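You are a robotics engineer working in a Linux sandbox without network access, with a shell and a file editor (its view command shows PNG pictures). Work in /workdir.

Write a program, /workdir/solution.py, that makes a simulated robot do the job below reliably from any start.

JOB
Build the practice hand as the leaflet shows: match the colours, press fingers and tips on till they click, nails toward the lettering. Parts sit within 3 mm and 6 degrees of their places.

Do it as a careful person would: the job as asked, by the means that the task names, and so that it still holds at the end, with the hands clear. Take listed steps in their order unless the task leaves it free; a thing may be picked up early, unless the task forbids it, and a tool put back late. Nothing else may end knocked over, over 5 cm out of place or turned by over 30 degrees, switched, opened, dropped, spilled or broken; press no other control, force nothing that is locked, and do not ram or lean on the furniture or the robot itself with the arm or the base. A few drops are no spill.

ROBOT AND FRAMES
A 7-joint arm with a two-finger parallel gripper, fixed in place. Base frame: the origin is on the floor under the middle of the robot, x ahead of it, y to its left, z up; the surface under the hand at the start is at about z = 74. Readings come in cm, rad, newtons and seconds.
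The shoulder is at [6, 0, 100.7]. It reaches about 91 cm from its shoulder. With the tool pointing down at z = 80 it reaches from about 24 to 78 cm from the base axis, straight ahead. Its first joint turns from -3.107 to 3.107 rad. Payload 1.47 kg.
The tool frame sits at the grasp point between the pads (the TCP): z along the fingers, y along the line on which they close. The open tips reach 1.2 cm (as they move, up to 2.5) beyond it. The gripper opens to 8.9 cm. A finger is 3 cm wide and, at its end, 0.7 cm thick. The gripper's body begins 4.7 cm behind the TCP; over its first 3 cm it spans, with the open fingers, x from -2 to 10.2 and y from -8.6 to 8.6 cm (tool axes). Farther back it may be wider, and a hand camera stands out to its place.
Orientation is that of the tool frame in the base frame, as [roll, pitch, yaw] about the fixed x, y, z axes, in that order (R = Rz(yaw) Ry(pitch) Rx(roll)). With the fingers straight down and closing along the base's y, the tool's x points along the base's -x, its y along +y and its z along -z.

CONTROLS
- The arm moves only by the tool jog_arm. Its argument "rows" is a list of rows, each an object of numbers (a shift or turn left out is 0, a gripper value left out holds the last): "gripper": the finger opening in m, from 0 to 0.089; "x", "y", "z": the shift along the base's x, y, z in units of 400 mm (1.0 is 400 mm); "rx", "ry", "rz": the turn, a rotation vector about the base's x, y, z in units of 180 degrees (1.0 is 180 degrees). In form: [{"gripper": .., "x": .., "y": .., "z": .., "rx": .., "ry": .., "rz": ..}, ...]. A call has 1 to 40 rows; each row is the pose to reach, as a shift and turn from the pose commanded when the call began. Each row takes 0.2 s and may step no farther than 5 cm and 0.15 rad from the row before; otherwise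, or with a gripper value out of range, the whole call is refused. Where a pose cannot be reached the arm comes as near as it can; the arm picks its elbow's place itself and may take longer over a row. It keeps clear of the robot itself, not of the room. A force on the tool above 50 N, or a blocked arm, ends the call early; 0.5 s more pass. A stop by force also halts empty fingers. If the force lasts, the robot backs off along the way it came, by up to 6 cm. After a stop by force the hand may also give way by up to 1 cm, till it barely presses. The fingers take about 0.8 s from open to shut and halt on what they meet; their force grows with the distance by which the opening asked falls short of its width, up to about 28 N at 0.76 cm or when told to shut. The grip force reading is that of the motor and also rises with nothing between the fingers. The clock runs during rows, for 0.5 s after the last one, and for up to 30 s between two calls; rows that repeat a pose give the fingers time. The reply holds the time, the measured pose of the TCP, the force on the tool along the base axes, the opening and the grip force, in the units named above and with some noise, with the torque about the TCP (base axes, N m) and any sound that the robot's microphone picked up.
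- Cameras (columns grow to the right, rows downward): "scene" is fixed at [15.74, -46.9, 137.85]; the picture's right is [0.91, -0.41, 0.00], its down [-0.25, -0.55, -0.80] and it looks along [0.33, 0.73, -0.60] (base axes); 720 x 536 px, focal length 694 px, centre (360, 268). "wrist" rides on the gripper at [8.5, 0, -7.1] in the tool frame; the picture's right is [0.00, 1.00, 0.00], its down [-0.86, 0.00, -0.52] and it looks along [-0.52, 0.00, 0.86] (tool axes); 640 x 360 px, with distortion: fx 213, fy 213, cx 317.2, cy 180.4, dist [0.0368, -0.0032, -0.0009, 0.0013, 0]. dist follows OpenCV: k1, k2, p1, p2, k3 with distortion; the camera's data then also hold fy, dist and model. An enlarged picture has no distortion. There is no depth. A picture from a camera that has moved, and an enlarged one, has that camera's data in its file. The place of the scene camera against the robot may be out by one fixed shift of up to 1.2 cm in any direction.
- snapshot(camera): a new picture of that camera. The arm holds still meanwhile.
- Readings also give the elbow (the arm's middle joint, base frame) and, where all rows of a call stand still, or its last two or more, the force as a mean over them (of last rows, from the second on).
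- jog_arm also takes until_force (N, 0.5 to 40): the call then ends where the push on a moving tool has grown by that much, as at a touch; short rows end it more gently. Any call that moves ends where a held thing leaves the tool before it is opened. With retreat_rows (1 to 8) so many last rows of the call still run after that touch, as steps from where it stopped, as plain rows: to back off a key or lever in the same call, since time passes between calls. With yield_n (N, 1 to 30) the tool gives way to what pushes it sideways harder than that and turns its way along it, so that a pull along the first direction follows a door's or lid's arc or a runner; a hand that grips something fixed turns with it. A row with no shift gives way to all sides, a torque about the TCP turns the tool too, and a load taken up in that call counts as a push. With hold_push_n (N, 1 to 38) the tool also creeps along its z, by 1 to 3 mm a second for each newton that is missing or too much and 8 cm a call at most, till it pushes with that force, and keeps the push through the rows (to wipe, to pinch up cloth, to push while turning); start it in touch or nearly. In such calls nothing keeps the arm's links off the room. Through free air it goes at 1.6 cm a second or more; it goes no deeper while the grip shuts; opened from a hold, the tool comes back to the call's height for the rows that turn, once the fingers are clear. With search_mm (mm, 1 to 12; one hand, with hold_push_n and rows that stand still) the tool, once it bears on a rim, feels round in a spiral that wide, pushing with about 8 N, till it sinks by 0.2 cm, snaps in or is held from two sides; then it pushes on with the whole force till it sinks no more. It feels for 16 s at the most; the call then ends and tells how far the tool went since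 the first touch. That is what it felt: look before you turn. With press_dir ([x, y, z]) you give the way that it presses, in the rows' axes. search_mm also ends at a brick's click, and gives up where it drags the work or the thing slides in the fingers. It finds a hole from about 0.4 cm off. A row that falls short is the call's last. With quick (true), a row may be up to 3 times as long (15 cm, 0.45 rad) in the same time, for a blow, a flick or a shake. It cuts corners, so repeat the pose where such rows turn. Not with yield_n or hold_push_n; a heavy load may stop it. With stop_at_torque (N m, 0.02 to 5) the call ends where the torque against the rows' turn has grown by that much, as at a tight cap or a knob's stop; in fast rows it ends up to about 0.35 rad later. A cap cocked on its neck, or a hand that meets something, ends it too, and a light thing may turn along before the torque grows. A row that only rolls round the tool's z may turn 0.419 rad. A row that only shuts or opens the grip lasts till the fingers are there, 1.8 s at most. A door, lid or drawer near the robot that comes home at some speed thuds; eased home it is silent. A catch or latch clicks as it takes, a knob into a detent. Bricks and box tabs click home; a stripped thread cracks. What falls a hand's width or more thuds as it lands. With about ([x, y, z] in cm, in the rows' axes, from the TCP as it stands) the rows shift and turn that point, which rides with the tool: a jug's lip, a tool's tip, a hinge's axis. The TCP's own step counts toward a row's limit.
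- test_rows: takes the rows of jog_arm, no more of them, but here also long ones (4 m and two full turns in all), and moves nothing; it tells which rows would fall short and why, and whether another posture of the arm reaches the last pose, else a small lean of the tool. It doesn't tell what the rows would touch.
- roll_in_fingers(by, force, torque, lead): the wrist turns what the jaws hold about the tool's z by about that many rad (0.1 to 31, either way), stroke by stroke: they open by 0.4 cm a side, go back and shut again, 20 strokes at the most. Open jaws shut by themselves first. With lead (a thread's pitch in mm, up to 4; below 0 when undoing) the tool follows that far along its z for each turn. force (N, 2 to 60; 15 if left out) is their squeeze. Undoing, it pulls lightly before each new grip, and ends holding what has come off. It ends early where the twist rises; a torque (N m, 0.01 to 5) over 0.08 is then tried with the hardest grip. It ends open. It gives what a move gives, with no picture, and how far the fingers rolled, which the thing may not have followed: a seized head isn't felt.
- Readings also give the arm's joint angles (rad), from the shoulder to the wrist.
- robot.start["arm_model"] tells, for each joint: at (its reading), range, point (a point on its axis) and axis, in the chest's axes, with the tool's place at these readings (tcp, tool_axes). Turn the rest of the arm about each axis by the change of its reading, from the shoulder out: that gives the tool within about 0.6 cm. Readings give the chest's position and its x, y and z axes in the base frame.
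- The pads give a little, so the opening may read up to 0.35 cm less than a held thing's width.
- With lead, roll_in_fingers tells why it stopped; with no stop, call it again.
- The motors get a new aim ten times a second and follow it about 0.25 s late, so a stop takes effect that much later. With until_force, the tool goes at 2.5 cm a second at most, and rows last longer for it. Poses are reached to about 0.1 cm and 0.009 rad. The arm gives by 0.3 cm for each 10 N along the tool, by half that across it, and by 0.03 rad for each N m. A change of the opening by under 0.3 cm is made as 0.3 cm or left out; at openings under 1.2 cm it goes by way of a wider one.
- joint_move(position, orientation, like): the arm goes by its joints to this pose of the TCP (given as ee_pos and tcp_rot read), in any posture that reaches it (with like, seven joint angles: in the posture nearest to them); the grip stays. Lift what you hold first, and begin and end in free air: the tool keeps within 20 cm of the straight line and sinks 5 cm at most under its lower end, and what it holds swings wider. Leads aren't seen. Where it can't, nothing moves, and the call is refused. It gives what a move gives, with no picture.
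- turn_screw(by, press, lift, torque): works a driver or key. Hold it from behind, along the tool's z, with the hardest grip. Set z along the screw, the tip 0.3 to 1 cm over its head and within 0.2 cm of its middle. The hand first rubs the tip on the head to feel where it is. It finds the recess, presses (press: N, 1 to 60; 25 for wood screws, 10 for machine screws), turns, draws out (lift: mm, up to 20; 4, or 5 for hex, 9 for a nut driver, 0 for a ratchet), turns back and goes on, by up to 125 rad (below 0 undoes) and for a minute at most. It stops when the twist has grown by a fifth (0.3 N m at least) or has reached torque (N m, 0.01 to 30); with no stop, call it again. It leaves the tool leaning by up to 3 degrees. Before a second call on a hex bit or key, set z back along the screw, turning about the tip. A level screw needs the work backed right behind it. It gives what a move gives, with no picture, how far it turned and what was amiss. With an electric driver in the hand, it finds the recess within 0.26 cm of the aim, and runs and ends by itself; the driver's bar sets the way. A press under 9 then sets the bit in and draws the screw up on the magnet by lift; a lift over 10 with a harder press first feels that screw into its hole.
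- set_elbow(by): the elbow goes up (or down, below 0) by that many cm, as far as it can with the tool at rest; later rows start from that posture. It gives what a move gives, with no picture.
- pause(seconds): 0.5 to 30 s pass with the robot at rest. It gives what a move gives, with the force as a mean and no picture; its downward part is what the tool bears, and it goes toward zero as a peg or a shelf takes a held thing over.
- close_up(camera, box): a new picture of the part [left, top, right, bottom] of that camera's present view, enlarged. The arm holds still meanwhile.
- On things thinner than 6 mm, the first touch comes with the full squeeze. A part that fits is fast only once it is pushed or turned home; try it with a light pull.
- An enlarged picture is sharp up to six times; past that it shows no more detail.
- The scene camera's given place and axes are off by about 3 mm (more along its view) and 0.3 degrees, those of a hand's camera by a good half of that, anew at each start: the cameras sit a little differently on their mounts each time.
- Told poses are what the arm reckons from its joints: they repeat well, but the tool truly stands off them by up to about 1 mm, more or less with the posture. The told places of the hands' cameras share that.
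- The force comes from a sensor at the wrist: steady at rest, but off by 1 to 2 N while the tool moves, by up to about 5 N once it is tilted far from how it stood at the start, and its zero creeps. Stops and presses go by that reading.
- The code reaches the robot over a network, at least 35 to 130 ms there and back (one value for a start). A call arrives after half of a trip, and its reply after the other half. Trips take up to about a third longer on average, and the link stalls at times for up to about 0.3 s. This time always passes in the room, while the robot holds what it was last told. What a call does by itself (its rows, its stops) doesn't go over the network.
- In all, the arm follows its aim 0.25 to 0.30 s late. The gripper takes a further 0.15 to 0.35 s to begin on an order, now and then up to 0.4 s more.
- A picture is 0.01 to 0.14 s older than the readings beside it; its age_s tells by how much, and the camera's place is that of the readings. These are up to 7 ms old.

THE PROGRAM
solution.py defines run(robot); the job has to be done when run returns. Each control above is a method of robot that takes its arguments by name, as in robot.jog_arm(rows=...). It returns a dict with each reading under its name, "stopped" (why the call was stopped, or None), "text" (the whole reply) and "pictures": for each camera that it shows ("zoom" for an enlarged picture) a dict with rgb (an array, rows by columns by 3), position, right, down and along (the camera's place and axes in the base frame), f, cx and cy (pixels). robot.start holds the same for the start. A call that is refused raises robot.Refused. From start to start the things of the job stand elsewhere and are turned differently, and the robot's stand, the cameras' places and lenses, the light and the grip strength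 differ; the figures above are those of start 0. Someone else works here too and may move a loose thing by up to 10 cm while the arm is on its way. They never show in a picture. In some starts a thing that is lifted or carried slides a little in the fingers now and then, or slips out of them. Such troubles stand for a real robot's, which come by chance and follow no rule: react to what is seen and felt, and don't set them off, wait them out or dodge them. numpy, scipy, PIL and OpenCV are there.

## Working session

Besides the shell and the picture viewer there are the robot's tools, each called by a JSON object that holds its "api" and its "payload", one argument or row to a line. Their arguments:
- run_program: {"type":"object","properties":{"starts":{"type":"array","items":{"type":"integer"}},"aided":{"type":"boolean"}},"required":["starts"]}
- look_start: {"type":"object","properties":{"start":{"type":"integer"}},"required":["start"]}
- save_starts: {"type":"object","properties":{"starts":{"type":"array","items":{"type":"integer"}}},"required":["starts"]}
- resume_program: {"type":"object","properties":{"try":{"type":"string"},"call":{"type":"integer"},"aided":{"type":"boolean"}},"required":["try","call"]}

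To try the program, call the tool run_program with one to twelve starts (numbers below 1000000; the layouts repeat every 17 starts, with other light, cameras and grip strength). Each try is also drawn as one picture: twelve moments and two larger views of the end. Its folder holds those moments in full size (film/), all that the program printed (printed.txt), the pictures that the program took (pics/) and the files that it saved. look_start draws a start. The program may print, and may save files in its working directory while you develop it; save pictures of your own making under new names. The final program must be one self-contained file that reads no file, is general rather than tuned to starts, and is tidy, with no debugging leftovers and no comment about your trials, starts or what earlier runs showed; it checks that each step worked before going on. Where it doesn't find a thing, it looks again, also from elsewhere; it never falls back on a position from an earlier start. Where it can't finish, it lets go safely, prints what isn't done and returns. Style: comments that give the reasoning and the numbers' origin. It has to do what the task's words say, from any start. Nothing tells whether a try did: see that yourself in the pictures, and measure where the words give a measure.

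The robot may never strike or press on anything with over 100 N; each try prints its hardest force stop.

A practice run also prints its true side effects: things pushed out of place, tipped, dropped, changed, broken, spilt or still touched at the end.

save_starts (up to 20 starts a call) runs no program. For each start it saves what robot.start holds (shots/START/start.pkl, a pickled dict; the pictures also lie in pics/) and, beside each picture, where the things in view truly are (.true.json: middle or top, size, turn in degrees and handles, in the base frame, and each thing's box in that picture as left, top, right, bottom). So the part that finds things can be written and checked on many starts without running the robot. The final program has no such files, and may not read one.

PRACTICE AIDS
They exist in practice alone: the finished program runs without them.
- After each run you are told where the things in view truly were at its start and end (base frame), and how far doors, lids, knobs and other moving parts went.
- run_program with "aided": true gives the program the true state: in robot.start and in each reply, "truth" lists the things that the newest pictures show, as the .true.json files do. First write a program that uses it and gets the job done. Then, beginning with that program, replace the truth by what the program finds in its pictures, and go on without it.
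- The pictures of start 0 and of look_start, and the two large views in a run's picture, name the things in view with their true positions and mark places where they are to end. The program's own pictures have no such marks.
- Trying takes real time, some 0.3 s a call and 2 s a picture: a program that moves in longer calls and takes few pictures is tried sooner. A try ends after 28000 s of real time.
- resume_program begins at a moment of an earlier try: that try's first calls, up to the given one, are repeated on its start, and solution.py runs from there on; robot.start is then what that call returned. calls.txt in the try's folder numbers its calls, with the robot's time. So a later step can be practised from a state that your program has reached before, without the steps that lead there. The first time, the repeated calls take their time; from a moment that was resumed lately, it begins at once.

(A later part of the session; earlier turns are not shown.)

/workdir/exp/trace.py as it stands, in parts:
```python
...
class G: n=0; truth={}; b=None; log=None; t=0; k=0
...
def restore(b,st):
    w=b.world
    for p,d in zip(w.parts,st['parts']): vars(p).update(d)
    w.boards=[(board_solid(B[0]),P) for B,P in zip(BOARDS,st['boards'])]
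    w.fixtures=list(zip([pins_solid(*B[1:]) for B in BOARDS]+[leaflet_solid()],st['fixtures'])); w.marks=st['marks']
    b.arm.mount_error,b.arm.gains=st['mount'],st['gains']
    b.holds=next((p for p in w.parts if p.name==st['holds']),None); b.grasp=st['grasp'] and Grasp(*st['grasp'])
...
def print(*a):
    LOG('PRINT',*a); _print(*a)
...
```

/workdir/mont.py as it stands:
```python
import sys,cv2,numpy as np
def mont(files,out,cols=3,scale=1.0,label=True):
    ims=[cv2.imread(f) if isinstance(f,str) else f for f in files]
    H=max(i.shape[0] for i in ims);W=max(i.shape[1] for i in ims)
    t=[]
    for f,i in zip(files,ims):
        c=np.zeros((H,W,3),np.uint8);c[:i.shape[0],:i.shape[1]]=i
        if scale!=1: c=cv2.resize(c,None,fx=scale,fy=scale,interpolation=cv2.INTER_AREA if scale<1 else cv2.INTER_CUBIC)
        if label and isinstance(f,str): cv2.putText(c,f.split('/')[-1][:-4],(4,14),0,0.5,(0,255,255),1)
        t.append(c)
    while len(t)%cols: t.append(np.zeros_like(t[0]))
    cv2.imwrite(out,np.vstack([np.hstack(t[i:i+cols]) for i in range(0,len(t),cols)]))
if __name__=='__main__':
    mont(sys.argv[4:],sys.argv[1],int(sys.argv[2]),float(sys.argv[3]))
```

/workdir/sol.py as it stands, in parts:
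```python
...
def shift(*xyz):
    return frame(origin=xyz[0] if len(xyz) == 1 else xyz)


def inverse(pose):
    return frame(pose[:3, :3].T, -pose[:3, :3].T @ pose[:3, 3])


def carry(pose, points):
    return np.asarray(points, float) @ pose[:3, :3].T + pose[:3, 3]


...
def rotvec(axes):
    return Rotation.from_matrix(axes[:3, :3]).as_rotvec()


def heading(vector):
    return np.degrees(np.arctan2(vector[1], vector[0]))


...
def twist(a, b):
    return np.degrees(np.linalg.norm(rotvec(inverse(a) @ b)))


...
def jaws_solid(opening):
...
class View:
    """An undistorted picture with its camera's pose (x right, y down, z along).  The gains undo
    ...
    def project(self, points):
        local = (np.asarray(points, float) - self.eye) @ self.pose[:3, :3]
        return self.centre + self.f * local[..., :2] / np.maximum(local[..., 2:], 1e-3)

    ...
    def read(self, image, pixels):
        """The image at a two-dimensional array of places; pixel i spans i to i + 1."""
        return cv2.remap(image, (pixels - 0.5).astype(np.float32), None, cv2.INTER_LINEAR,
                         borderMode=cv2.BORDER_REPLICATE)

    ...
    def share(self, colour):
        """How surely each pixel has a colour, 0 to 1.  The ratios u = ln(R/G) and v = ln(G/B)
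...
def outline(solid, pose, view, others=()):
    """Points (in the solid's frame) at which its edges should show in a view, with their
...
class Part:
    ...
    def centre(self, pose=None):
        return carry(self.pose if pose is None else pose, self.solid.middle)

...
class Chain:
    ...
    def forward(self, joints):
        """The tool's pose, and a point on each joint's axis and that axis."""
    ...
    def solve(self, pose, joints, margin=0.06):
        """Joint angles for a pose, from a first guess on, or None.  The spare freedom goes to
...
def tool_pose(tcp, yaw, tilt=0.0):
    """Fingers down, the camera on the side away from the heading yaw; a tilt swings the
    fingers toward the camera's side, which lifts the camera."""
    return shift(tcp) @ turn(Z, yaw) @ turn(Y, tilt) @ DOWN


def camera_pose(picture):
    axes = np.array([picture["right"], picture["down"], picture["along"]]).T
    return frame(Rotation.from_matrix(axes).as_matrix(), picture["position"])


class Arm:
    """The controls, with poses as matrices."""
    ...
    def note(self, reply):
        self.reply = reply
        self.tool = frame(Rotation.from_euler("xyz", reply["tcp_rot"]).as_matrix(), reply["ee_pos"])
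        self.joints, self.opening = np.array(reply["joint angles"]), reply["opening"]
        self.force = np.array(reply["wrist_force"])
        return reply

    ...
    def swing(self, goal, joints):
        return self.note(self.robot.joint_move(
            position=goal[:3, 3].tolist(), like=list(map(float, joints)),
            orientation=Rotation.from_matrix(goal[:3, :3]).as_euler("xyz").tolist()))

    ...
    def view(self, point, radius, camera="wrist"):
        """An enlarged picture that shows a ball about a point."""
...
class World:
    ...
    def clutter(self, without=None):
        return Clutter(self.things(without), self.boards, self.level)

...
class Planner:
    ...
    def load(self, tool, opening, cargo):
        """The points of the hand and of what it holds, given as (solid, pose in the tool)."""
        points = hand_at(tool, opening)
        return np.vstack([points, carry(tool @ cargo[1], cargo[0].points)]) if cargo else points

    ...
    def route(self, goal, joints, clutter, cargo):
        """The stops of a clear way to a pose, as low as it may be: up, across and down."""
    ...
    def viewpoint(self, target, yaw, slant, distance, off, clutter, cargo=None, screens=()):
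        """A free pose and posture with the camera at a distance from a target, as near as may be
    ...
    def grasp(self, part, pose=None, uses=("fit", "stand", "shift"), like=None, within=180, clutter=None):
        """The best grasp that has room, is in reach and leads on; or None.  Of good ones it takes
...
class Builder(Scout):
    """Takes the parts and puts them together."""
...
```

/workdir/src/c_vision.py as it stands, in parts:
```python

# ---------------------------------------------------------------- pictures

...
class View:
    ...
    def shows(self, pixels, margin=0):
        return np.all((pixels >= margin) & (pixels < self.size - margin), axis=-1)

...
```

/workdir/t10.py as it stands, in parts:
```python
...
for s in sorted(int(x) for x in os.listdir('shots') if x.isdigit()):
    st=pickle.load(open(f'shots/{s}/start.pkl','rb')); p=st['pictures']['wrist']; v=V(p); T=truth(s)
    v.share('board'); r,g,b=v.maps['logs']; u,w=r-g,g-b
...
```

```bash
cd /workdir; cut -c1-230 runs/011_start0/log.txt; grep -v "^[0-9]* t[0-9]*   \." runs/011_start9/log.txt | cut -c1-200 | sed -n 1,26p; grep -B3 -m1 REFUSED runs/011_start9/log.txt; tail -3 runs/011_start9/calls.txt | cut -c1-400
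```

```text
2 t2   . jog 3  [35.05 38.42 104.17] F [0.2 0.0 0.2] o 8.88 0.10  
3 t2   . jog 2  [35.04 38.41 108.19] F [0.1 0.0 0.2] o 8.88 0.10  
4 t6   . joi   [40.94 21.45 108.16] F [0.9 0.7 -0.5] o 8.88 0.00  
5 t7   . jog 1  [40.99 21.48 105.50] F [0.6 0.7 -0.4] o 8.88 0.10  
7 t8   . jog 1  [40.97 21.47 105.47] F [0.6 0.7 -0.5] o 3.96 0.00  {'mean force': [0.61, 0.7, -0.48]}
9 t10   . jog 1  [40.97 21.46 105.47] F [0.7 0.7 -0.5] o 8.88 0.00  {'mean force': [0.61, 0.7, -0.47]}
9 t10 calibrated True [-0.04 -0.01 -0.20] [0.94 0.93 0.94]
11 t12   . joi   [49.89 38.29 105.24] F [0.3 0.5 -1.1] o 8.88 0.00  
17 t14   . jog 2  [49.91 38.26 109.22] F [0.8 0.3 -0.7] o 8.88 0.00  
18 t15   . joi   [38.93 48.13 109.22] F [0.5 0.6 -1.0] o 8.88 0.00  
19 t16   . jog 1  [39.14 47.84 105.37] F [0.8 0.3 -0.6] o 8.88 0.10  
25 t19   . joi   [43.00 -4.68 105.32] F [1.0 0.6 0.4] o 8.88 0.00  
31 t20   . jog 1  [42.96 -4.67 109.24] F [0.8 0.5 0.1] o 8.88 0.00  
32 t22   . joi   [42.18 9.05 109.22] F [1.1 0.6 -0.7] o 8.88 0.00  
33 t24   . jog 1  [42.14 9.23 105.41] F [0.9 0.7 -0.2] o 8.88 0.10  
38 t24 recognise base [0.76, 0.76, 0.74] T(0) d[0.13 -0.09 -0.33] tilt 0/0 yaw 50/-130
38 t24 lettering -0.29738986
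38 t24 recognise ring [0.94, 0.94, 0.94, 0.74] T(0) d[0.13 -0.02 0.02] tilt 2/0 yaw -167/13
38 t24 recognise palm [0.98] T(0) d[0.08 -0.01 0.04] tilt 0/0 yaw -83/-83
38 t24 recognise red finger [0.88, 0.85, 0.45, 0.34] T(0) d[0.15 -0.13 -0.04] tilt 96/94 yaw 151/-45
38 t24 recognise red tip [0.5, 0.49, 0.45, 0.36] T(0) d[4.36 1.81 -0.02] tilt 95/93 yaw -52/47
38 t24 recognise orange finger [0.94, 0.39] T(0) d[0.06 -0.16 -0.12] tilt 90/91 yaw 7/152
38 t24 recognise green finger [0.94, 0.14] T(0) d[0.15 -0.19 -0.30] tilt 89/91 yaw -153/-150
38 t24 recognise blue finger [0.91, 0.43, 0.3, 0.15] T(0) d[0.16 -0.11 -0.05] tilt 1/0 yaw -9/-90
38 t24 recognise purple finger [0.9, 0.15, 0.15, 0.1] T(0) d[0.13 -0.13 -0.12] tilt 0/0 yaw 2/-90
38 t24 recognise orange tip [0.84, 0.83, 0.8, 0.74] T(0) d[-10.06 6.97 -0.52] tilt 102/92 yaw 6/-12
38 t24 recognise green tip [0.79, 0.72, 0.71, 0.62] T(0) d[4.96 17.17 0.18] tilt 100/92 yaw -156/48
38 t24 recognise blue tip [0.83, 0.73, 0.29, 0.29] T(0) d[0.07 -0.19 -0.15] tilt 92/92 yaw 84/88
38 t24 recognise purple tip [0.83, 0.83, 0.53, 0.47] T(0) d[0.16 -0.13 0.04] tilt 96/92 yaw -3/38
39 t35   . jog 2  [42.49 2.11 105.17] F [0.7 0.6 -0.1] o 8.88 0.10  
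44 t35 recognise red tip [0.63, 0.48, 0.45, 0.28] T(0) d[0.08 -0.08 0.63] tilt 1/93 yaw 129/47
44 t35 survey
44 t35 ==== build ring 0 cpu 11
45 t41   . joi   [59.44 43.62 89.43] F [0.1 -0.3 0.4] o 8.88 0.10  
48 t41 confirm ring q 1.00 v1 moved [-0.25 -0.14 -0.09] 0.8 T(0) d[-0.12 -0.16 -0.07] tilt 1/0 yaw -167/13
48 t41 confirm palm q 0.91 v1 moved [-0.22 -0.14 -0.10] 0.2 T(0) d[-0.14 -0.15 -0.06] tilt 0/0 yaw -83/-83
48 t41 grasp ring fit merit -0.74 lean 31 camz -0.51 w 4.40 open 4.96 q [0.7 0.7 0.0 1.8 -1.0 0.3 -1.8]
49 t43   . jog 1  [59.45 43.60 89.46] F [-0.1 -0.2 0.5] o 4.99 0.10  {'mean force': [-0.07, -0.14, 0.53]}
50 t45   . joi   [55.32 42.45 83.61] F [1.5 1.2 -0.2] o 4.99 0.00  
51 t45 confirm ring q 0.84 v1 moved [-0.12 -0.01 -0.02] 3.3 T(0) d[-0.24 -0.17 -0.09] tilt 3/0 yaw -167/13
51 t45 confirm ring q 0.93 v2 moved [0.13 0.02 -0.07] 2.3 T(0) d[-0.11 -0.15 -0.15] tilt 0/0 yaw -167/13
51 t45 grasp ring fit merit -0.78 lean 30 camz -0.50 w 4.40 open 5.60 q [0.7 0.7 0.0 1.8 -1.0 0.3 -1.8]
52 t46   . jog 1  [55.28 42.45 83.57] F [1.2 0.7 -0.5] o 5.59 0.10  {'mean force': [1.26, 0.72, -0.49]}
53 t47   . jog 1  [55.06 42.39 83.52] F [1.4 1.0 -0.4] o 5.59 0.10  
54 t48   . jog 1  [55.17 42.32 83.45] F [1.2 0.7 -0.4] o 5.59 0.10  
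55 t49   . jog 1  [55.02 42.32 83.57] F [1.0 0.7 -0.6] o 5.59 0.00  
56 t52   . jog 13 {'until_force': 4.0} [55.15 42.34 77.46] F [1.1 0.9 -0.5] o 5.59 0.10  
57 t54   . jog 1  [55.09 42.37 77.59] F [1.1 0.9 2.2] o 4.39 28.20  {'mean force': [1.13, 1.12, 1.14]}
58 t56   . jog 3  [55.06 42.38 82.44] F [1.4 0.3 -1.0] o 4.39 27.20  
59 t56 held ring q 0.56 slid [0.05 -0.11 -0.01] turned [0.6 7.9 -0.9] T(0) d[-0.17 -0.15 -0.22] tilt 8/0 yaw -167/13
60 t62   . joi   [50.09 32.03 86.31] F [0.1 -0.5 -0.3] o 4.39 27.50  
61 t62 confirm base q 0.76 v1 moved [-0.08 -0.08 0.01] 0.1 T(0) d[0.06 -0.17 -0.32] tilt 0/0 yaw -130/-130
62 t62 confirm base q 0.86 v1 moved [-0.04 -0.05 0.07] 0.4 T(0) d[0.02 -0.22 -0.25] tilt 0/0 yaw -130/-130
63 t66   . joi   [44.17 25.22 83.09] F [0.7 0.8 -2.3] o 4.39 27.80  
64 t66 held ring q 0.52 slid [0.01 0.03 0.01] turned [1.1 0.4 -0.0] T(0) d[-0.05 -0.19 -0.21] tilt 1/8 yaw -131/49
65 t66 confirm base q 0.85 v2 moved [-0.04 -0.05 0.11] 0.7 T(0) d[-0.03 -0.26 -0.14] tilt 1/0 yaw -130/-130
66 t67   . jog 1  [44.13 25.15 82.45] F [0.9 0.8 -2.4] o 4.39 27.50  
67 t67   . jog 1  [44.08 25.03 82.58] F [0.6 0.8 -2.4] o 4.39 27.80  
68 t68   . jog 1  [44.11 25.13 82.50] F [0.7 0.6 -2.5] o 4.39 27.80  
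69 t68 over
70 t70   . jog 15 {'until_force': 5.0} [44.13 25.13 81.17] F [0.9 0.8 -1.5] o 4.39 27.10 stopped in row 7: the force on the tool changed by as much as was asked; the commanded pos {'stopped in row 7': "the force on the tool change
70 t70 slid [0.02 0.03 2.92]
71 t73   . jog 8 {'hold_push_n': 10} [44.19 25.21 79.34] F [1.6 2.4 -1.4] o 4.39 27.60  {'mean force': [0.92, 1.2, 1.3]}
71 t73 pushed 10 [0.08 0.11 1.09]
72 t74   . jog 1  [44.19 25.21 79.34] F [2.2 2.9 -1.7] o 4.39 27.50  {'mean force': [2.19, 2.85, -1.8]}
73 t75   . jog 1  [44.11 25.14 79.32] F [0.8 0.6 -2.0] o 5.40 0.00  {'mean force': [1.31, 1.47, -1.87]}
74 t76   . jog 2  [44.07 25.13 82.35] F [0.8 0.6 -2.0] o 5.40 0.10  
75 t76 confirm ring q 0.33 v1 moved [0.04 -0.01 -0.12] 10.9 T(0) d[0.02 -0.27 -0.56] tilt 1/0 yaw -141/49
75 t76 seated ring [0.00 0.00 0.00] [0.0 0.0 0.0] T(0) d[-0.02 -0.26 -0.44] tilt 1/0 yaw -130/49
75 t76 ==== build palm 0 cpu 13
76 t78   . joi   [50.48 49.42 97.80] F [-0.4 0.1 -3.1] o 5.40 0.30  
77 t80   . joi   [55.06 47.35 100.87] F [0.1 0.0 -0.5] o 5.40 0.00  
80 t80 confirm palm q 0.97 v1 moved [0.10 0.14 0.01] 0.1 T(0) d[-0.04 -0.01 -0.05] tilt 0/0 yaw -83/-83
80 t80 grasp palm fit merit -0.32 lean 10 camz 0.17 w 3.20 open 4.80 q [0.7 1.0 0.1 1.1 0.1 1.0 -0.9]
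81 t82   . jog 1  [55.04 47.37 100.87] F [0.1 0.1 -0.5] o 4.80 0.00  {'mean force': [0.05, 0.13, -0.44]}
82 t83   . jog 4  [54.37 52.65 88.12] F [0.0 0.1 -0.2] o 4.80 0.00  
83 t83 confirm palm q 0.93 v1 moved [-0.04 -0.01 -0.04] 0.1 T(0) d[-0.09 -0.02 -0.08] tilt 0/0 yaw -83/-83
83 t83 confirm palm q 0.92 v2 moved [0.03 0.01 0.01] 0.1 T(0) d[-0.06 -0.01 -0.08] tilt 0/0 yaw -83/-83
83 t83 grasp palm fit merit -0.32 lean 10 camz 0.17 w 3.20 open 4.80 q [0.7 1.0 0.1 1.1 0.1 1.0 -0.9]
84 t84   . jog 1  [54.32 52.56 88.14] F [0.1 0.1 -0.3] o 4.80 0.00  
85 t85   . jog 1  [54.36 52.66 88.12] F [0.2 0.1 -0.4] o 4.80 0.00  
86 t86   . jog 1  [54.29 52.59 88.12] F [0.0 -0.1 -0.4] o 4.80 0.00  
87 t89   . jog 12 {'until_force': 4.0} [54.27 52.65 82.08] F [0.2 0.5 0.0] o 4.80 0.00  
88 t90   . jog 1  [54.29 52.64 82.16] F [0.4 0.3 0.3] o 3.07 28.00  {'mean force': [0.26, 0.44, 0.11]}
89 t92   . jog 1  [54.31 52.63 84.14] F [0.3 0.1 -1.3] o 3.07 28.00  
90 t92 held palm q 0.86 slid [-0.01 -0.12 -0.07] turned [-0.3 0.0 0.0] T(0) d[-0.13 -0.05 -0.13] tilt 0/0 yaw -83/-83
91 t93   . jog 3  [54.29 52.65 92.12] F [-0.3 -0.4 -1.2] o 3.07 28.00  
92 t96   . joi   [39.44 19.37 92.08] F [0.2 0.1 -1.2] o 3.07 28.50  
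93 t97   . jog 2  [39.40 19.33 86.45] F [-0.1 0.0 -1.3] o 3.07 27.30  
94 t97 confirm base q 0.87 v1 moved [0.01 0.19 0.01] 0.1 T(0) d[-0.01 -0.07 -0.13] tilt 1/0 yaw -130/-130
95 t97 confirm base q 0.92 v1 moved [0.02 0.06 0.03] 0.5 T(0) d[0.00 -0.01 -0.10] tilt 0/0 yaw -130/-130
96 t98   . jog 1  [39.32 19.33 90.46] F [0.2 0.0 -1.5] o 3.07 27.80  
97 t99   . jog 3  [44.68 25.80 90.45] F [0.3 -0.1 -1.3] o 3.07 27.90  
98 t100   . jog 1  [44.62 25.79 87.72] F [0.4 0.3 -1.4] o 3.07 27.60  
99 t100 held palm q 0.86 slid [0.02 0.09 0.04] turned [0.1 0.1 0.2] T(0) d[-0.03 0.02 -0.08] tilt 0/1 yaw -130/-130
100 t100 confirm base q 0.99 v2 moved [0.06 -0.03 0.02] 0.2 T(0) d[0.06 -0.04 -0.08] tilt 0/0 yaw -130/-130
101 t101   . jog 1  [44.61 25.80 87.19] F [0.7 0.2 -1.6] o 3.07 27.50  
102 t102   . jog 1  [44.62 25.83 87.23] F [0.4 0.2 -1.4] o 3.07 27.60  
103 t103   . jog 1  [44.54 25.75 87.14] F [0.2 0.1 -1.3] o 3.07 27.90  
104 t103 over
105 t106   . jog 11 {'until_force': 5.0} [44.65 25.83 84.59] F [0.0 0.2 0.4] o 3.07 27.90 stopped in row 11: the force on the tool changed by as much as was asked; the commanded po {'stopped in row 11': "the force on the tool chan
105 t106 slid [0.05 0.03 0.31]
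106 t108   . jog 8 {'hold_push_n': 10} [44.65 25.85 84.58] F [-4.2 -2.4 9.6] o 3.07 27.70  {'mean force': [-3.57, -1.99, 8.14]}
106 t108 pushed 10 [0.05 0.05 0.30]
107 t109   . jog 1  [44.65 25.85 84.58] F [-1.8 -0.9 3.9] o 3.07 27.40  
108 t111   . jog 1  [44.65 25.85 84.58] F [0.3 0.2 -0.1] o 4.20 0.00  {'mean force': [0.15, 0.17, 0.03]}
109 t112   . jog 3  [44.57 25.79 90.37] F [0.1 0.5 -0.1] o 4.20 0.00  
110 t112 confirm palm q 0.93 v1 moved [0.04 0.04 0.22] 0.4 T(0) d[-0.01 -0.05 -0.11] tilt 0/0 yaw -130/-130
110 t112 seated palm [-0.02 0.00 0.23] [-0.1 -0.4 0.1] T(0) d[-0.01 -0.05 -0.11] tilt 0/0 yaw -130/-130
110 t112 END cpu 14
9 t9 calibrated True [0.01 -0.02 -0.10] [1.03 1.02 1.05]
38 t25 recognise base [0.82, 0.25] T(0) d[-0.00 0.00 -0.25] tilt 0/0 yaw 153/-26
38 t25 lettering -0.3543655
38 t25 recognise ring [0.95, 0.95, 0.39] T(0) d[-0.09 -0.12 -0.22] tilt 3/0 yaw 52/51
38 t25 recognise palm [0.97] T(0) d[0.02 -0.06 -0.00] tilt 0/0 yaw 125/125
38 t25 recognise red finger [0.92, 0.6, 0.54, 0.34] T(0) d[0.17 -0.11 -0.24] tilt 93/94 yaw 54/143
38 t25 recognise red tip [0.62, 0.47, 0.44, 0.32] T(0) d[23.35 -0.58 -0.68] tilt 81/93 yaw 5/-51
38 t25 recognise orange finger [0.91, 0.43, 0.41, 0.23] T(0) d[0.16 -0.01 -0.16] tilt 91/91 yaw -19/-22
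38 t25 recognise green finger [0.97, 0.96, 0.14] T(0) d[0.10 -0.03 -0.16] tilt 89/91 yaw -94/86
38 t25 recognise blue finger [0.94, 0.78] T(0) d[0.05 -0.14 -0.16] tilt 94/91 yaw -48/44
38 t25 recognise purple finger [0.84, 0.83, 0.43, 0.28] T(0) d[0.12 -0.04 -0.19] tilt 93/92 yaw 79/-110
38 t25 recognise orange tip [0.83, 0.77, 0.76, 0.58] T(0) d[0.12 -0.05 -0.19] tilt 89/91 yaw 163/174
38 t25 recognise green tip [0.89, 0.82, 0.78, 0.77] T(0) d[0.03 -0.09 -0.19] tilt 93/92 yaw 71/74
38 t25 recognise blue tip [0.82, 0.82, 0.78, 0.49] T(0) d[0.03 -0.03 0.11] tilt 93/92 yaw 69/73
38 t25 recognise purple tip [0.83, 0.78, 0.73, 0.46] T(0) d[0.13 -0.09 -0.08] tilt 95/92 yaw 96/104
44 t36 recognise red tip [0.72, 0.61, 0.6, 0.44] T(0) d[-0.06 -0.07 -0.79] tilt 93/93 yaw -42/-51
44 t36 survey
44 t36 ==== build ring 0 cpu 11
45 t36   REFUSED joint_move it found no way there; nothing moved
45 t36 PRINT it found no way there; nothing moved
45 t36 ==== build ring 1 cpu 11
46 t36   REFUSED joint_move it found no way there; nothing moved
46 t36 PRINT it found no way there; nothing moved
46 t36 ==== build ring 2 cpu 11
47 t36   REFUSED joint_move it found no way there; nothing moved
47 t36 PRINT it found no way there; nothing moved
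44 t36 recognise red tip [0.72, 0.61, 0.6, 0.44] T(0) d[-0.06 -0.07 -0.79] tilt 93/93 yaw -42/-51
44 t36 survey
44 t36 ==== build ring 0 cpu 11
45 t36   REFUSED joint_move it found no way there; nothing moved
42 36.0 s close_up
43 36.0 s close_up
44 36.1 s close_up
```

```bash
cd /workdir; cat > off.py <<'EOF'
# offline access to a run's saved state
import sys,types,pickle,glob,os
src=open('/workdir/sol.py').read()+open('/workdir/exp/trace.py').read()+"STOP=None\nRESUME=None\n"
exec(compile(src,'sol+trace','exec'),globals())
from mont import mont
class Fake:
    Refused=RuntimeError
    def __init__(s,run): s.start=pickle.load(open(f'/workdir/runs/{run}/start.pkl','rb'))
def builder(run,st):
    G.log=sys.stdout
    b=Builder(Fake(run))
    if not isinstance(st,dict): st=pickle.load(open(f'/workdir/runs/{run}/state/{st}.pkl','rb'))
    restore(b,st); b.arm.tool,b.arm.joints,b.arm.opening=st['tool'],st['joints'],st['opening']; return b
def part(b,name): return next(p for p in b.world.parts if p.name==name)
def views_of(d):
    return [View(dict(rgb=cv2.imdecode(v['jpg'],1)[:,:,::-1],f=v['f'],cx=v['c'][0],cy=v['c'][1]),v['pose'],d['state']['gains'],[(jaws_solid(v['hand'][0]),v['hand'][1])] if v['hand'] else []) for v in d['views']]
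def fitfile(run,pat):
    f=sorted(glob.glob(f'/workdir/runs/{run}/fits/{pat}*'))[-1]; d=pickle.load(open(f,'rb')); G.truth=d['truth']; return builder(run,d['state']),views_of(d),d
def draw(v,things,others=()):
    im=np.clip(v.rgb[:,:,::-1],0,255).astype(np.uint8).copy()
    for i,(so,T) in enumerate(things):
        try: P,n,c=outline(so,T,v,[t for k,t in enumerate(things) if k!=i]+list(others))
        except Exception: continue
        for p in v.project(carry(T,P)): im[int(p[1]),int(p[0]):int(p[0])+2]=(255,255,0)
    return im
PAL=dict(red=(0,0,255),orange=(0,128,255),green=(0,200,0),blue=(255,60,0),purple=(200,0,160),gold=(0,255,255),board=(130,130,40),skin=(200,190,255),wood=(30,60,90),white=(255,255,255),black=(60,60,60))
def classes(view):
    S=np.stack([view.share(c) for c in PAL]); im=np.array(list(PAL.values()),np.uint8)[S.argmax(0)]; im[S.max(0)<0.5]=0; return im
np.set_printoptions(precision=2,suppress=True,linewidth=200)
EOF
cat > t.py <<'EOF'
from off import *
b=builder('011_start9',44); p=b.world.ring; g=b.plan.grasp(p); cl=b.world.clutter()
T,q=b.plan.viewpoint(p.centre(),heading(-g.tool[:3,0]),0,16+2*p.solid.radius,14,cl)
print(b.arm.tool[:3,3],b.arm.joints); print(b.arm.chain.low,b.arm.chain.high)
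for t,a in b.plan.route(T,q,cl,None): print(t[:3,3],a,twist(t,b.arm.tool))
for s in np.linspace(0,1,6): print(b.arm.chain.forward(b.arm.joints+(q-b.arm.joints)*s)[0][:3,3])
EOF
python3 t.py; cd runs/011_start0/ov; ls; python3 ../../../mont.py ../../../view/a.png 3 1 0051_c_ring_0.jpg 0059* 0064* 0069* 0075* 0062* 0099* 0104* 0110*
```

```text
0 t0 PRINT [29.14 38.13 105.44] [1.05 -0.38 -0.02 2.28 -0.01 0.89 0.01]
[ 29.14  38.13 105.44] [ 1.05 -0.38 -0.02  2.28 -0.01  0.89  0.01]
0 t0 PRINT [-3.05 -2.02 -3.05 -0.05 -3.05 -1.66 -3.05] [3.05 2.06 3.05 3.16 3.05 3.11 3.05]
[-3.05 -2.02 -3.05 -0.05 -3.05 -1.66 -3.05] [3.05 2.06 3.05 3.16 3.05 3.11 3.05]
0 t0 PRINT [-10.33 68.04 88.22] [1.94 0.79 -0.12 1.19 -0.13 1.03 1.02] 9.31
[-10.33  68.04  88.22] [ 1.94  0.79 -0.12  1.19 -0.13  1.03  1.02] 9.311210964814356
0 t0 PRINT [29.16 38.12 105.38]
[ 29.16  38.12 105.38]
0 t0 PRINT [25.46 46.64 104.75]
[ 25.46  46.64 104.75]
0 t0 PRINT [19.54 54.73 102.60]
[ 19.54  54.73 102.6 ]
0 t0 PRINT [11.36 61.55 99.02]
[11.36 61.55 99.02]
0 t0 PRINT [1.19 66.23 94.16]
[ 1.19 66.23 94.16]
0 t0 PRINT [-10.33 68.05 88.24]
[-10.33  68.05  88.24]
0044_survey_0.jpg
0044_survey_1.jpg
0044_survey_10.jpg
0044_survey_11.jpg
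0044_survey_12.jpg
0044_survey_13.jpg
0044_survey_14.jpg
0044_survey_15.jpg
0044_survey_16.jpg
0044_survey_17.jpg
0044_survey_18.jpg
0044_survey_19.jpg
0044_survey_2.jpg
0044_survey_20.jpg
0044_survey_21.jpg
0044_survey_3.jpg
0044_survey_4.jpg
0044_survey_5.jpg
0044_survey_6.jpg
0044_survey_7.jpg
0044_survey_8.jpg
0044_survey_9.jpg
0048_c_ring_0.jpg
0051_c_ring_0.jpg
0059_h_ring_0.jpg
0064_h_ring_0.jpg
0069_over_0.jpg
0075_c_ring_0.jpg
0090_h_palm_0.jpg
0099_h_palm_0.jpg
0104_over_0.jpg[ WARN:0@0.017] global loadsave.cpp:275 findDecoder imread_('0062*'): can't open/read file: check file path/integrity
[ WARN:0@0.019] global loadsave.cpp:275 findDecoder imread_('0110*'): can't open/read file: check file path/integrity
Traceback (most recent call last):
  File "/workdir/runs/011_start0/ov/../../../mont.py", line 14, in <module>
    mont(sys.argv[4:],sys.argv[1],int(sys.argv[2]),float(sys.argv[3]))
    ~~~~^^^^^^^^^^^^^^^^^^^^^^^^^^^^^^^^^^^^^^^^^^^^^^^^^^^^^^^^^^^^^^
  File "/workdir/runs/011_start0/ov/../../../mont.py", line 4, in mont
    H=max(i.shape[0] for i in ims);W=max(i.shape[1] for i in ims)
  File "/workdir/runs/011_start0/ov/../../../mont.py", line 4, in <genexpr>
    H=max(i.shape[0] for i in ims);W=max(i.shape[1] for i in ims)
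          ^^^^^^^
AttributeError: 'NoneType' object has no attribute 'shape'
```

View /workdir/view/a.png

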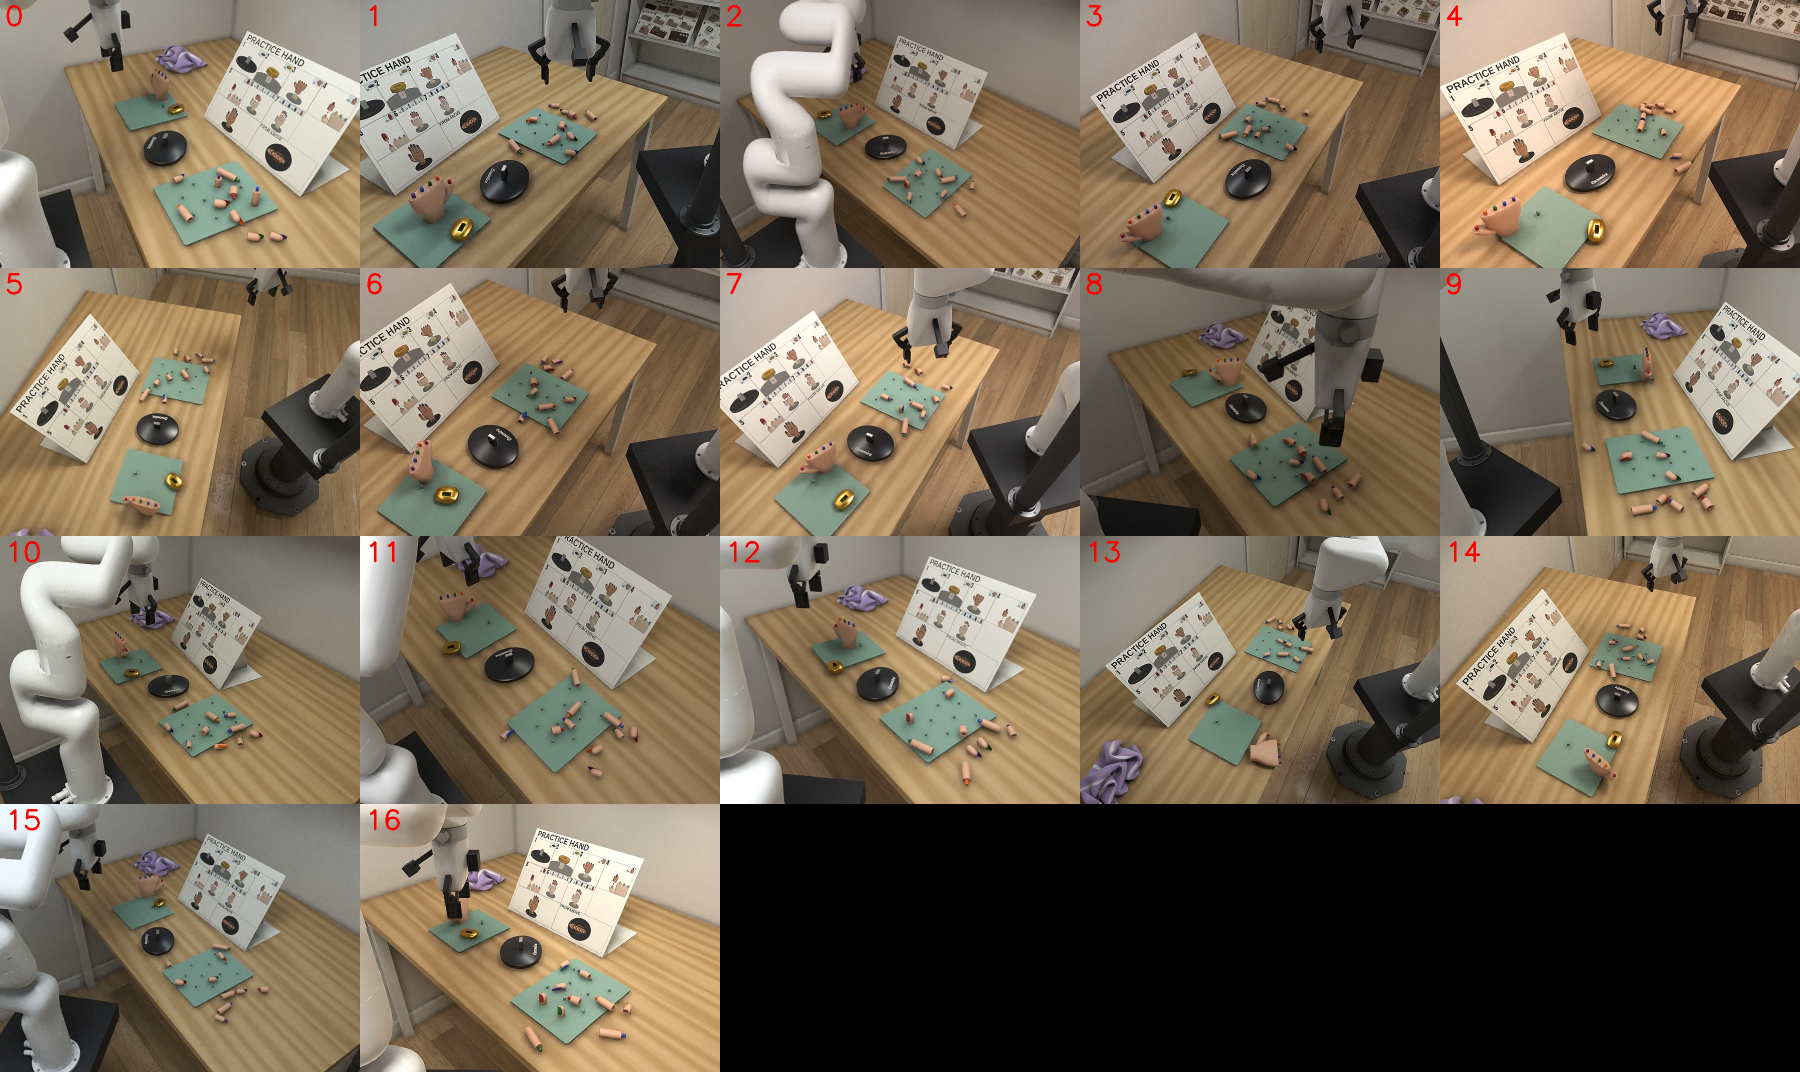

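```bash
cd /workdir/runs/011_start0/ov; python3 ../../../mont.py ../../../view/a.png 3 0.9 0048* 0051_c_ring_0.jpg 0059* 0064* 0069* 0075* 0090* 0099* 0104*; ls ../../011_start9/film
```

```text
00_0s.png
01_6s.png
02_6s.png
03_11s.png
04_11s.png
05_16s.png
06_16s.png
07_22s.png
08_22s.png
09_36s.png
10_36s.png
11_39s.png
```

View /workdir/view/a.png

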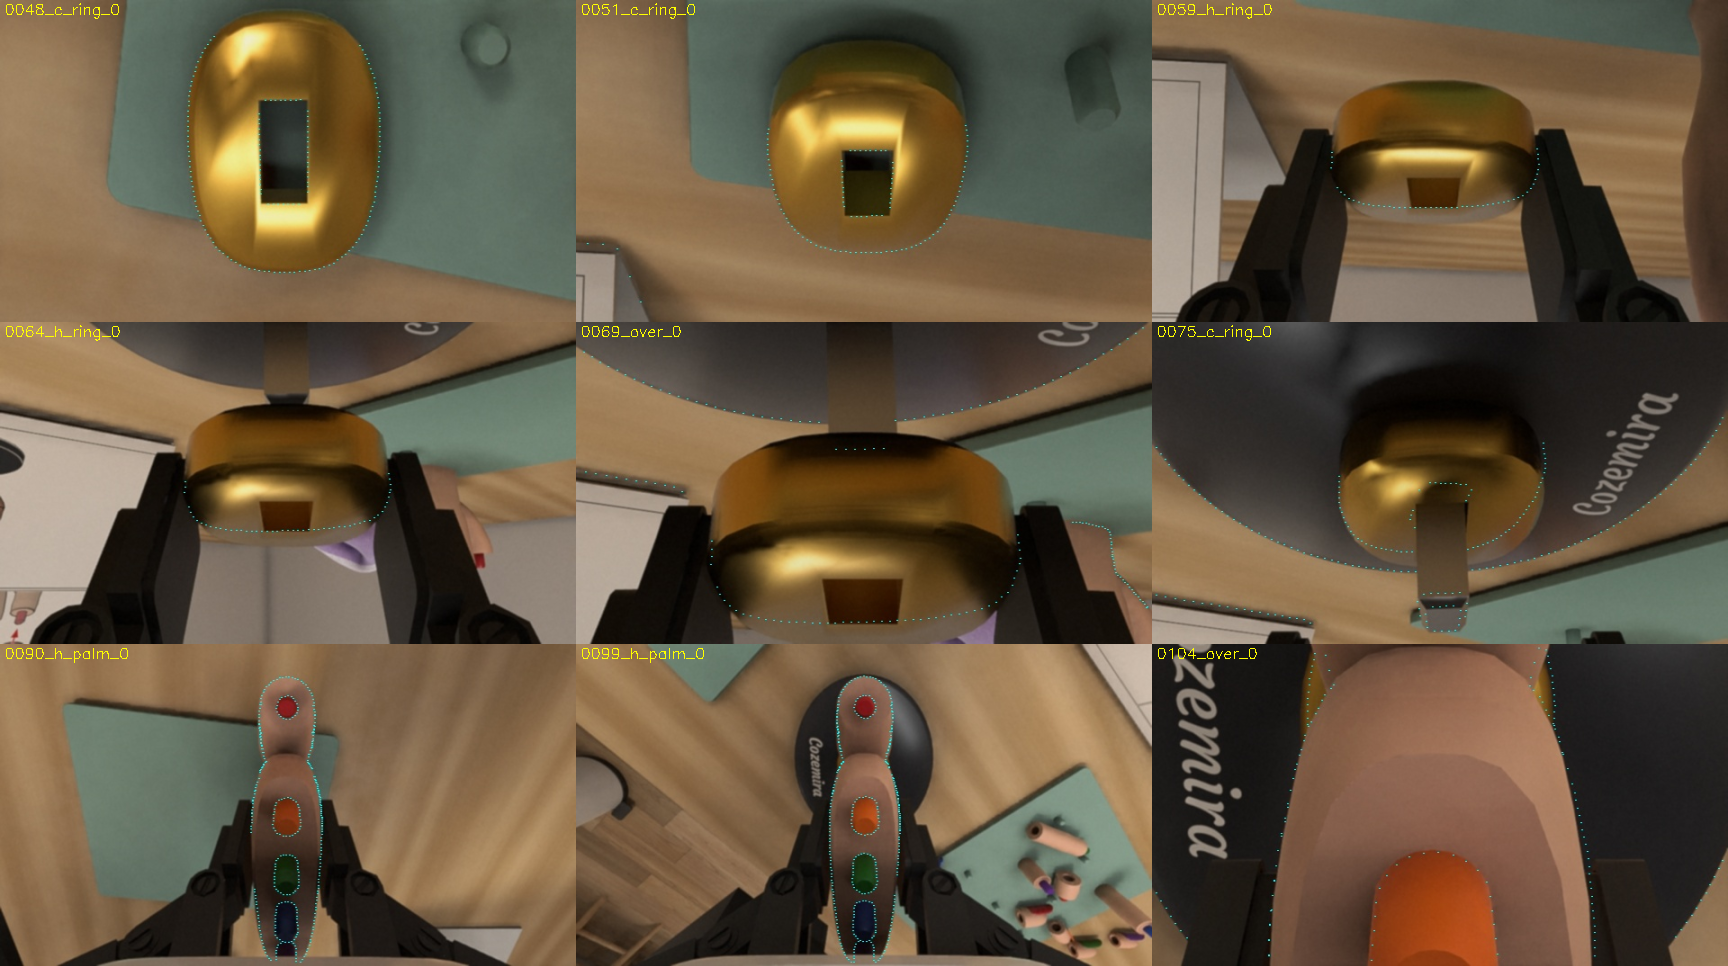

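View /workdir/runs/011_start9/film.png

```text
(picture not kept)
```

```bash
cd /workdir; cat > t.py <<'EOF'
from off import *
out=[]
for s in (9,5,14,13,7,10,15,8):
    st=pickle.load(open(f'shots/{s}/start.pkl','rb')); p=st['pictures']['scene']; v=View(p,camera_pose(p))
    xs,ys=np.meshgrid(np.arange(-40,40,0.2),np.arange(50,-30,-0.2)); P=np.stack([xs,ys,xs*0+74],-1)
    px=v.project(P); im=(v.read(v.rgb,px)*v.shows(px)[...,None]*1.6).clip(0,255).astype(np.uint8)[:,:,::-1].copy()
    for k in range(0,400,50): im[k,::4]=255; im[::4,k]=255
    cv2.circle(im,(230,250),4,(0,0,255),-1); cv2.putText(im,'%d %s'%(s,np.round(v.eye)),(5,20),0,0.6,(0,255,255),1); out.append(im)
mont(out,'view/a.png',4)
EOF
python3 t.py
```

```text
(no output)
```

View /workdir/view/a.png

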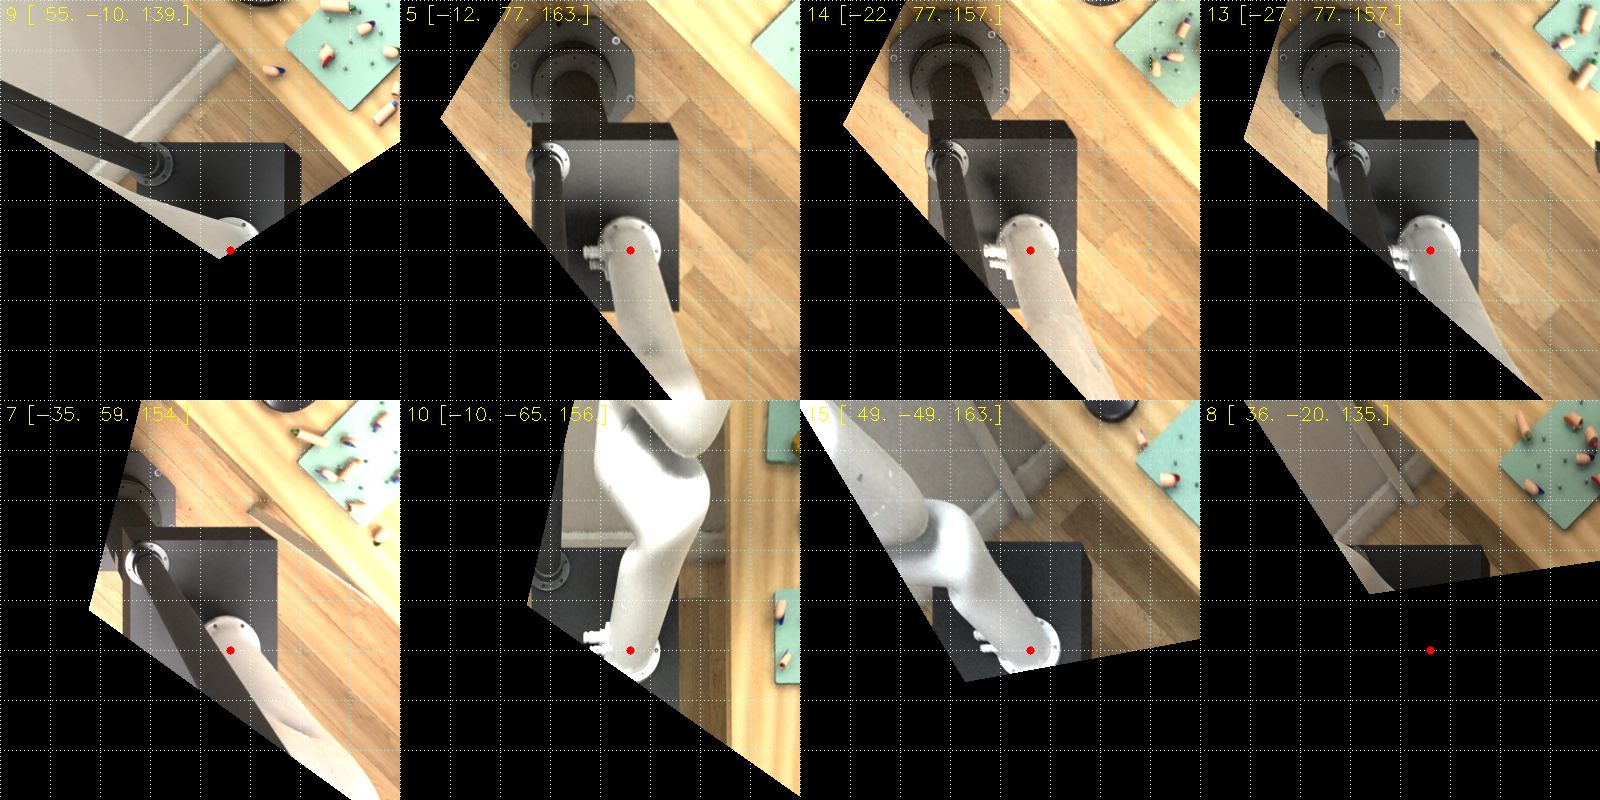

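```bash
cd /workdir; cat > exp/e5.py <<'EOF'

def run(robot):
    a=Arm(robot); out=open('log.txt','w')
    P=tool_pose((44,26,92),-130); q=a.chain.solve(P,[0.6,0.5,0,1.5,0,1.1,0]); a.swing(P,q); C=P.copy()
    def say(t): out.write('%-26s t%.1f %s %s\n'%(t,a.reply['time_s'],np.round(a.tool[:3,3]-C[:3,3],2),np.round(np.degrees(rotvec(a.tool@inverse(C))),2)))
    say('swing')
    def mv(d,n=1,rest=0,**o):
        nonlocal C
        rows=[dict(x=d[0]/40*min(1,i/n),y=d[1]/40*min(1,i/n),z=d[2]/40*min(1,i/n)) for i in range(1,n+rest+1)]
        a.note(robot.jog_arm(rows=rows,**o)); C=shift(d)@C; say('%s n%d r%d %s'%(d,n,rest,'F' if o else ''))
    for i in range(3): mv((0,0,0))
    a.note(robot.pause(seconds=1)); say('pause')
    for d in ((.1,0,0),(.1,0,0),(-.1,0,0),(-.1,0,0),(0,.1,0),(0,-.1,0),(0,0,-1),(0,0,1)): mv(d); a.note(robot.pause(seconds=0.5)); say('  pause')
    for d in ((.1,0,0),(-.1,0,0),(0,0,-1),(0,0,1),(0,0,-1),(0,0,1),(3,0,0),(-3,0,0),(0,3,0),(0,-3,0)): mv(d,1,2)
    for d in ((0,0,-1),(0,0,-1),(0,0,-1),(0,0,3),(0,0,-3),(0,0,3)): mv(d,4,until_force=5)
    for d in ((3,0,0),(-3,0,0),(0,0,-4),(0,0,4)): mv(d); mv((0,0,0))
EOF
cat sol.py exp/e5.py > solution.py
```

```text
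(no output)
```

{"api": "run_program", "payload": {
  "starts": [0],
  "aided": true
}}

```text
start 0: the program ran to its end; ended at 52 s after 45 calls; force stops 0; side effects: none; picture: runs/012_start0/film.png
truly, at the start (base frame, cm): hand base middle [44.6, 25.9, 76.7], turned -130.0 degrees; wrist ring middle [55.6, 42.6, 75.5], turned 13.0 degrees; plastic palm middle [54.2, 54.1, 79.8], turned -83.0 degrees; plastic thumb middle [52.5, 1.3, 75.8], turned -45.0 degrees; red nailed fingertip middle [48.2, -0.4, 75.7], turned 47.0 degrees; orange pegged finger middle [39.0, 1.1, 75.7], turned 152.0 degrees; orange nailed fingertip middle [49.1, -5.4, 75.6], turned -12.0 degrees; green pegged finger middle [54.8, 7.4, 75.7], turned -150.0 degrees; green nailed fingertip middle [50.5, -11.1, 74.9], turned 48.0 degrees; blue pegged finger middle [55.8, -3.0, 77.7], turned -90.0 degrees; blue nailed fingertip middle [42.8, 11.9, 75.6], turned 88.0 degrees; purple pegged finger middle [50.8, 6.0, 76.7], turned -90.0 degrees; purple nailed fingertip middle [55.1, -13.2, 74.7], turned 38.0 degrees; parts board middle [48.0, 47.5, 75.2], turned -90.0 degrees
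truly, at the end (base frame, cm): hand base middle [44.6, 25.9, 76.7], turned -130.0 degrees; wrist ring middle [55.6, 42.6, 75.5], turned 13.0 degrees; plastic palm middle [54.2, 54.1, 79.8], turned -83.0 degrees; plastic thumb middle [52.5, 1.3, 75.8], turned -45.0 degrees; red nailed fingertip middle [48.2, -0.4, 75.7], turned 47.0 degrees; orange pegged finger middle [39.0, 1.1, 75.7], turned 152.0 degrees; orange nailed fingertip middle [49.1, -5.4, 75.6], turned -12.0 degrees; green pegged finger middle [54.8, 7.4, 75.7], turned -150.0 degrees; green nailed fingertip middle [50.5, -11.1, 74.9], turned 48.0 degrees; blue pegged finger middle [55.8, -3.0, 77.7], turned -90.0 degrees; blue nailed fingertip middle [42.8, 11.9, 75.6], turned 88.0 degrees; purple pegged finger middle [50.8, 6.0, 76.7], turned -90.0 degrees; purple nailed fingertip middle [55.1, -13.2, 74.7], turned 38.0 degrees; parts board middle [48.0, 47.5, 75.2], turned -90.0 degrees; parts board middle [48.0, 3.0, 74.8], turned -90.0 degrees; practice hand leaflet middle [74.7, 16.5, 87.3], turned -83.0 degrees
```

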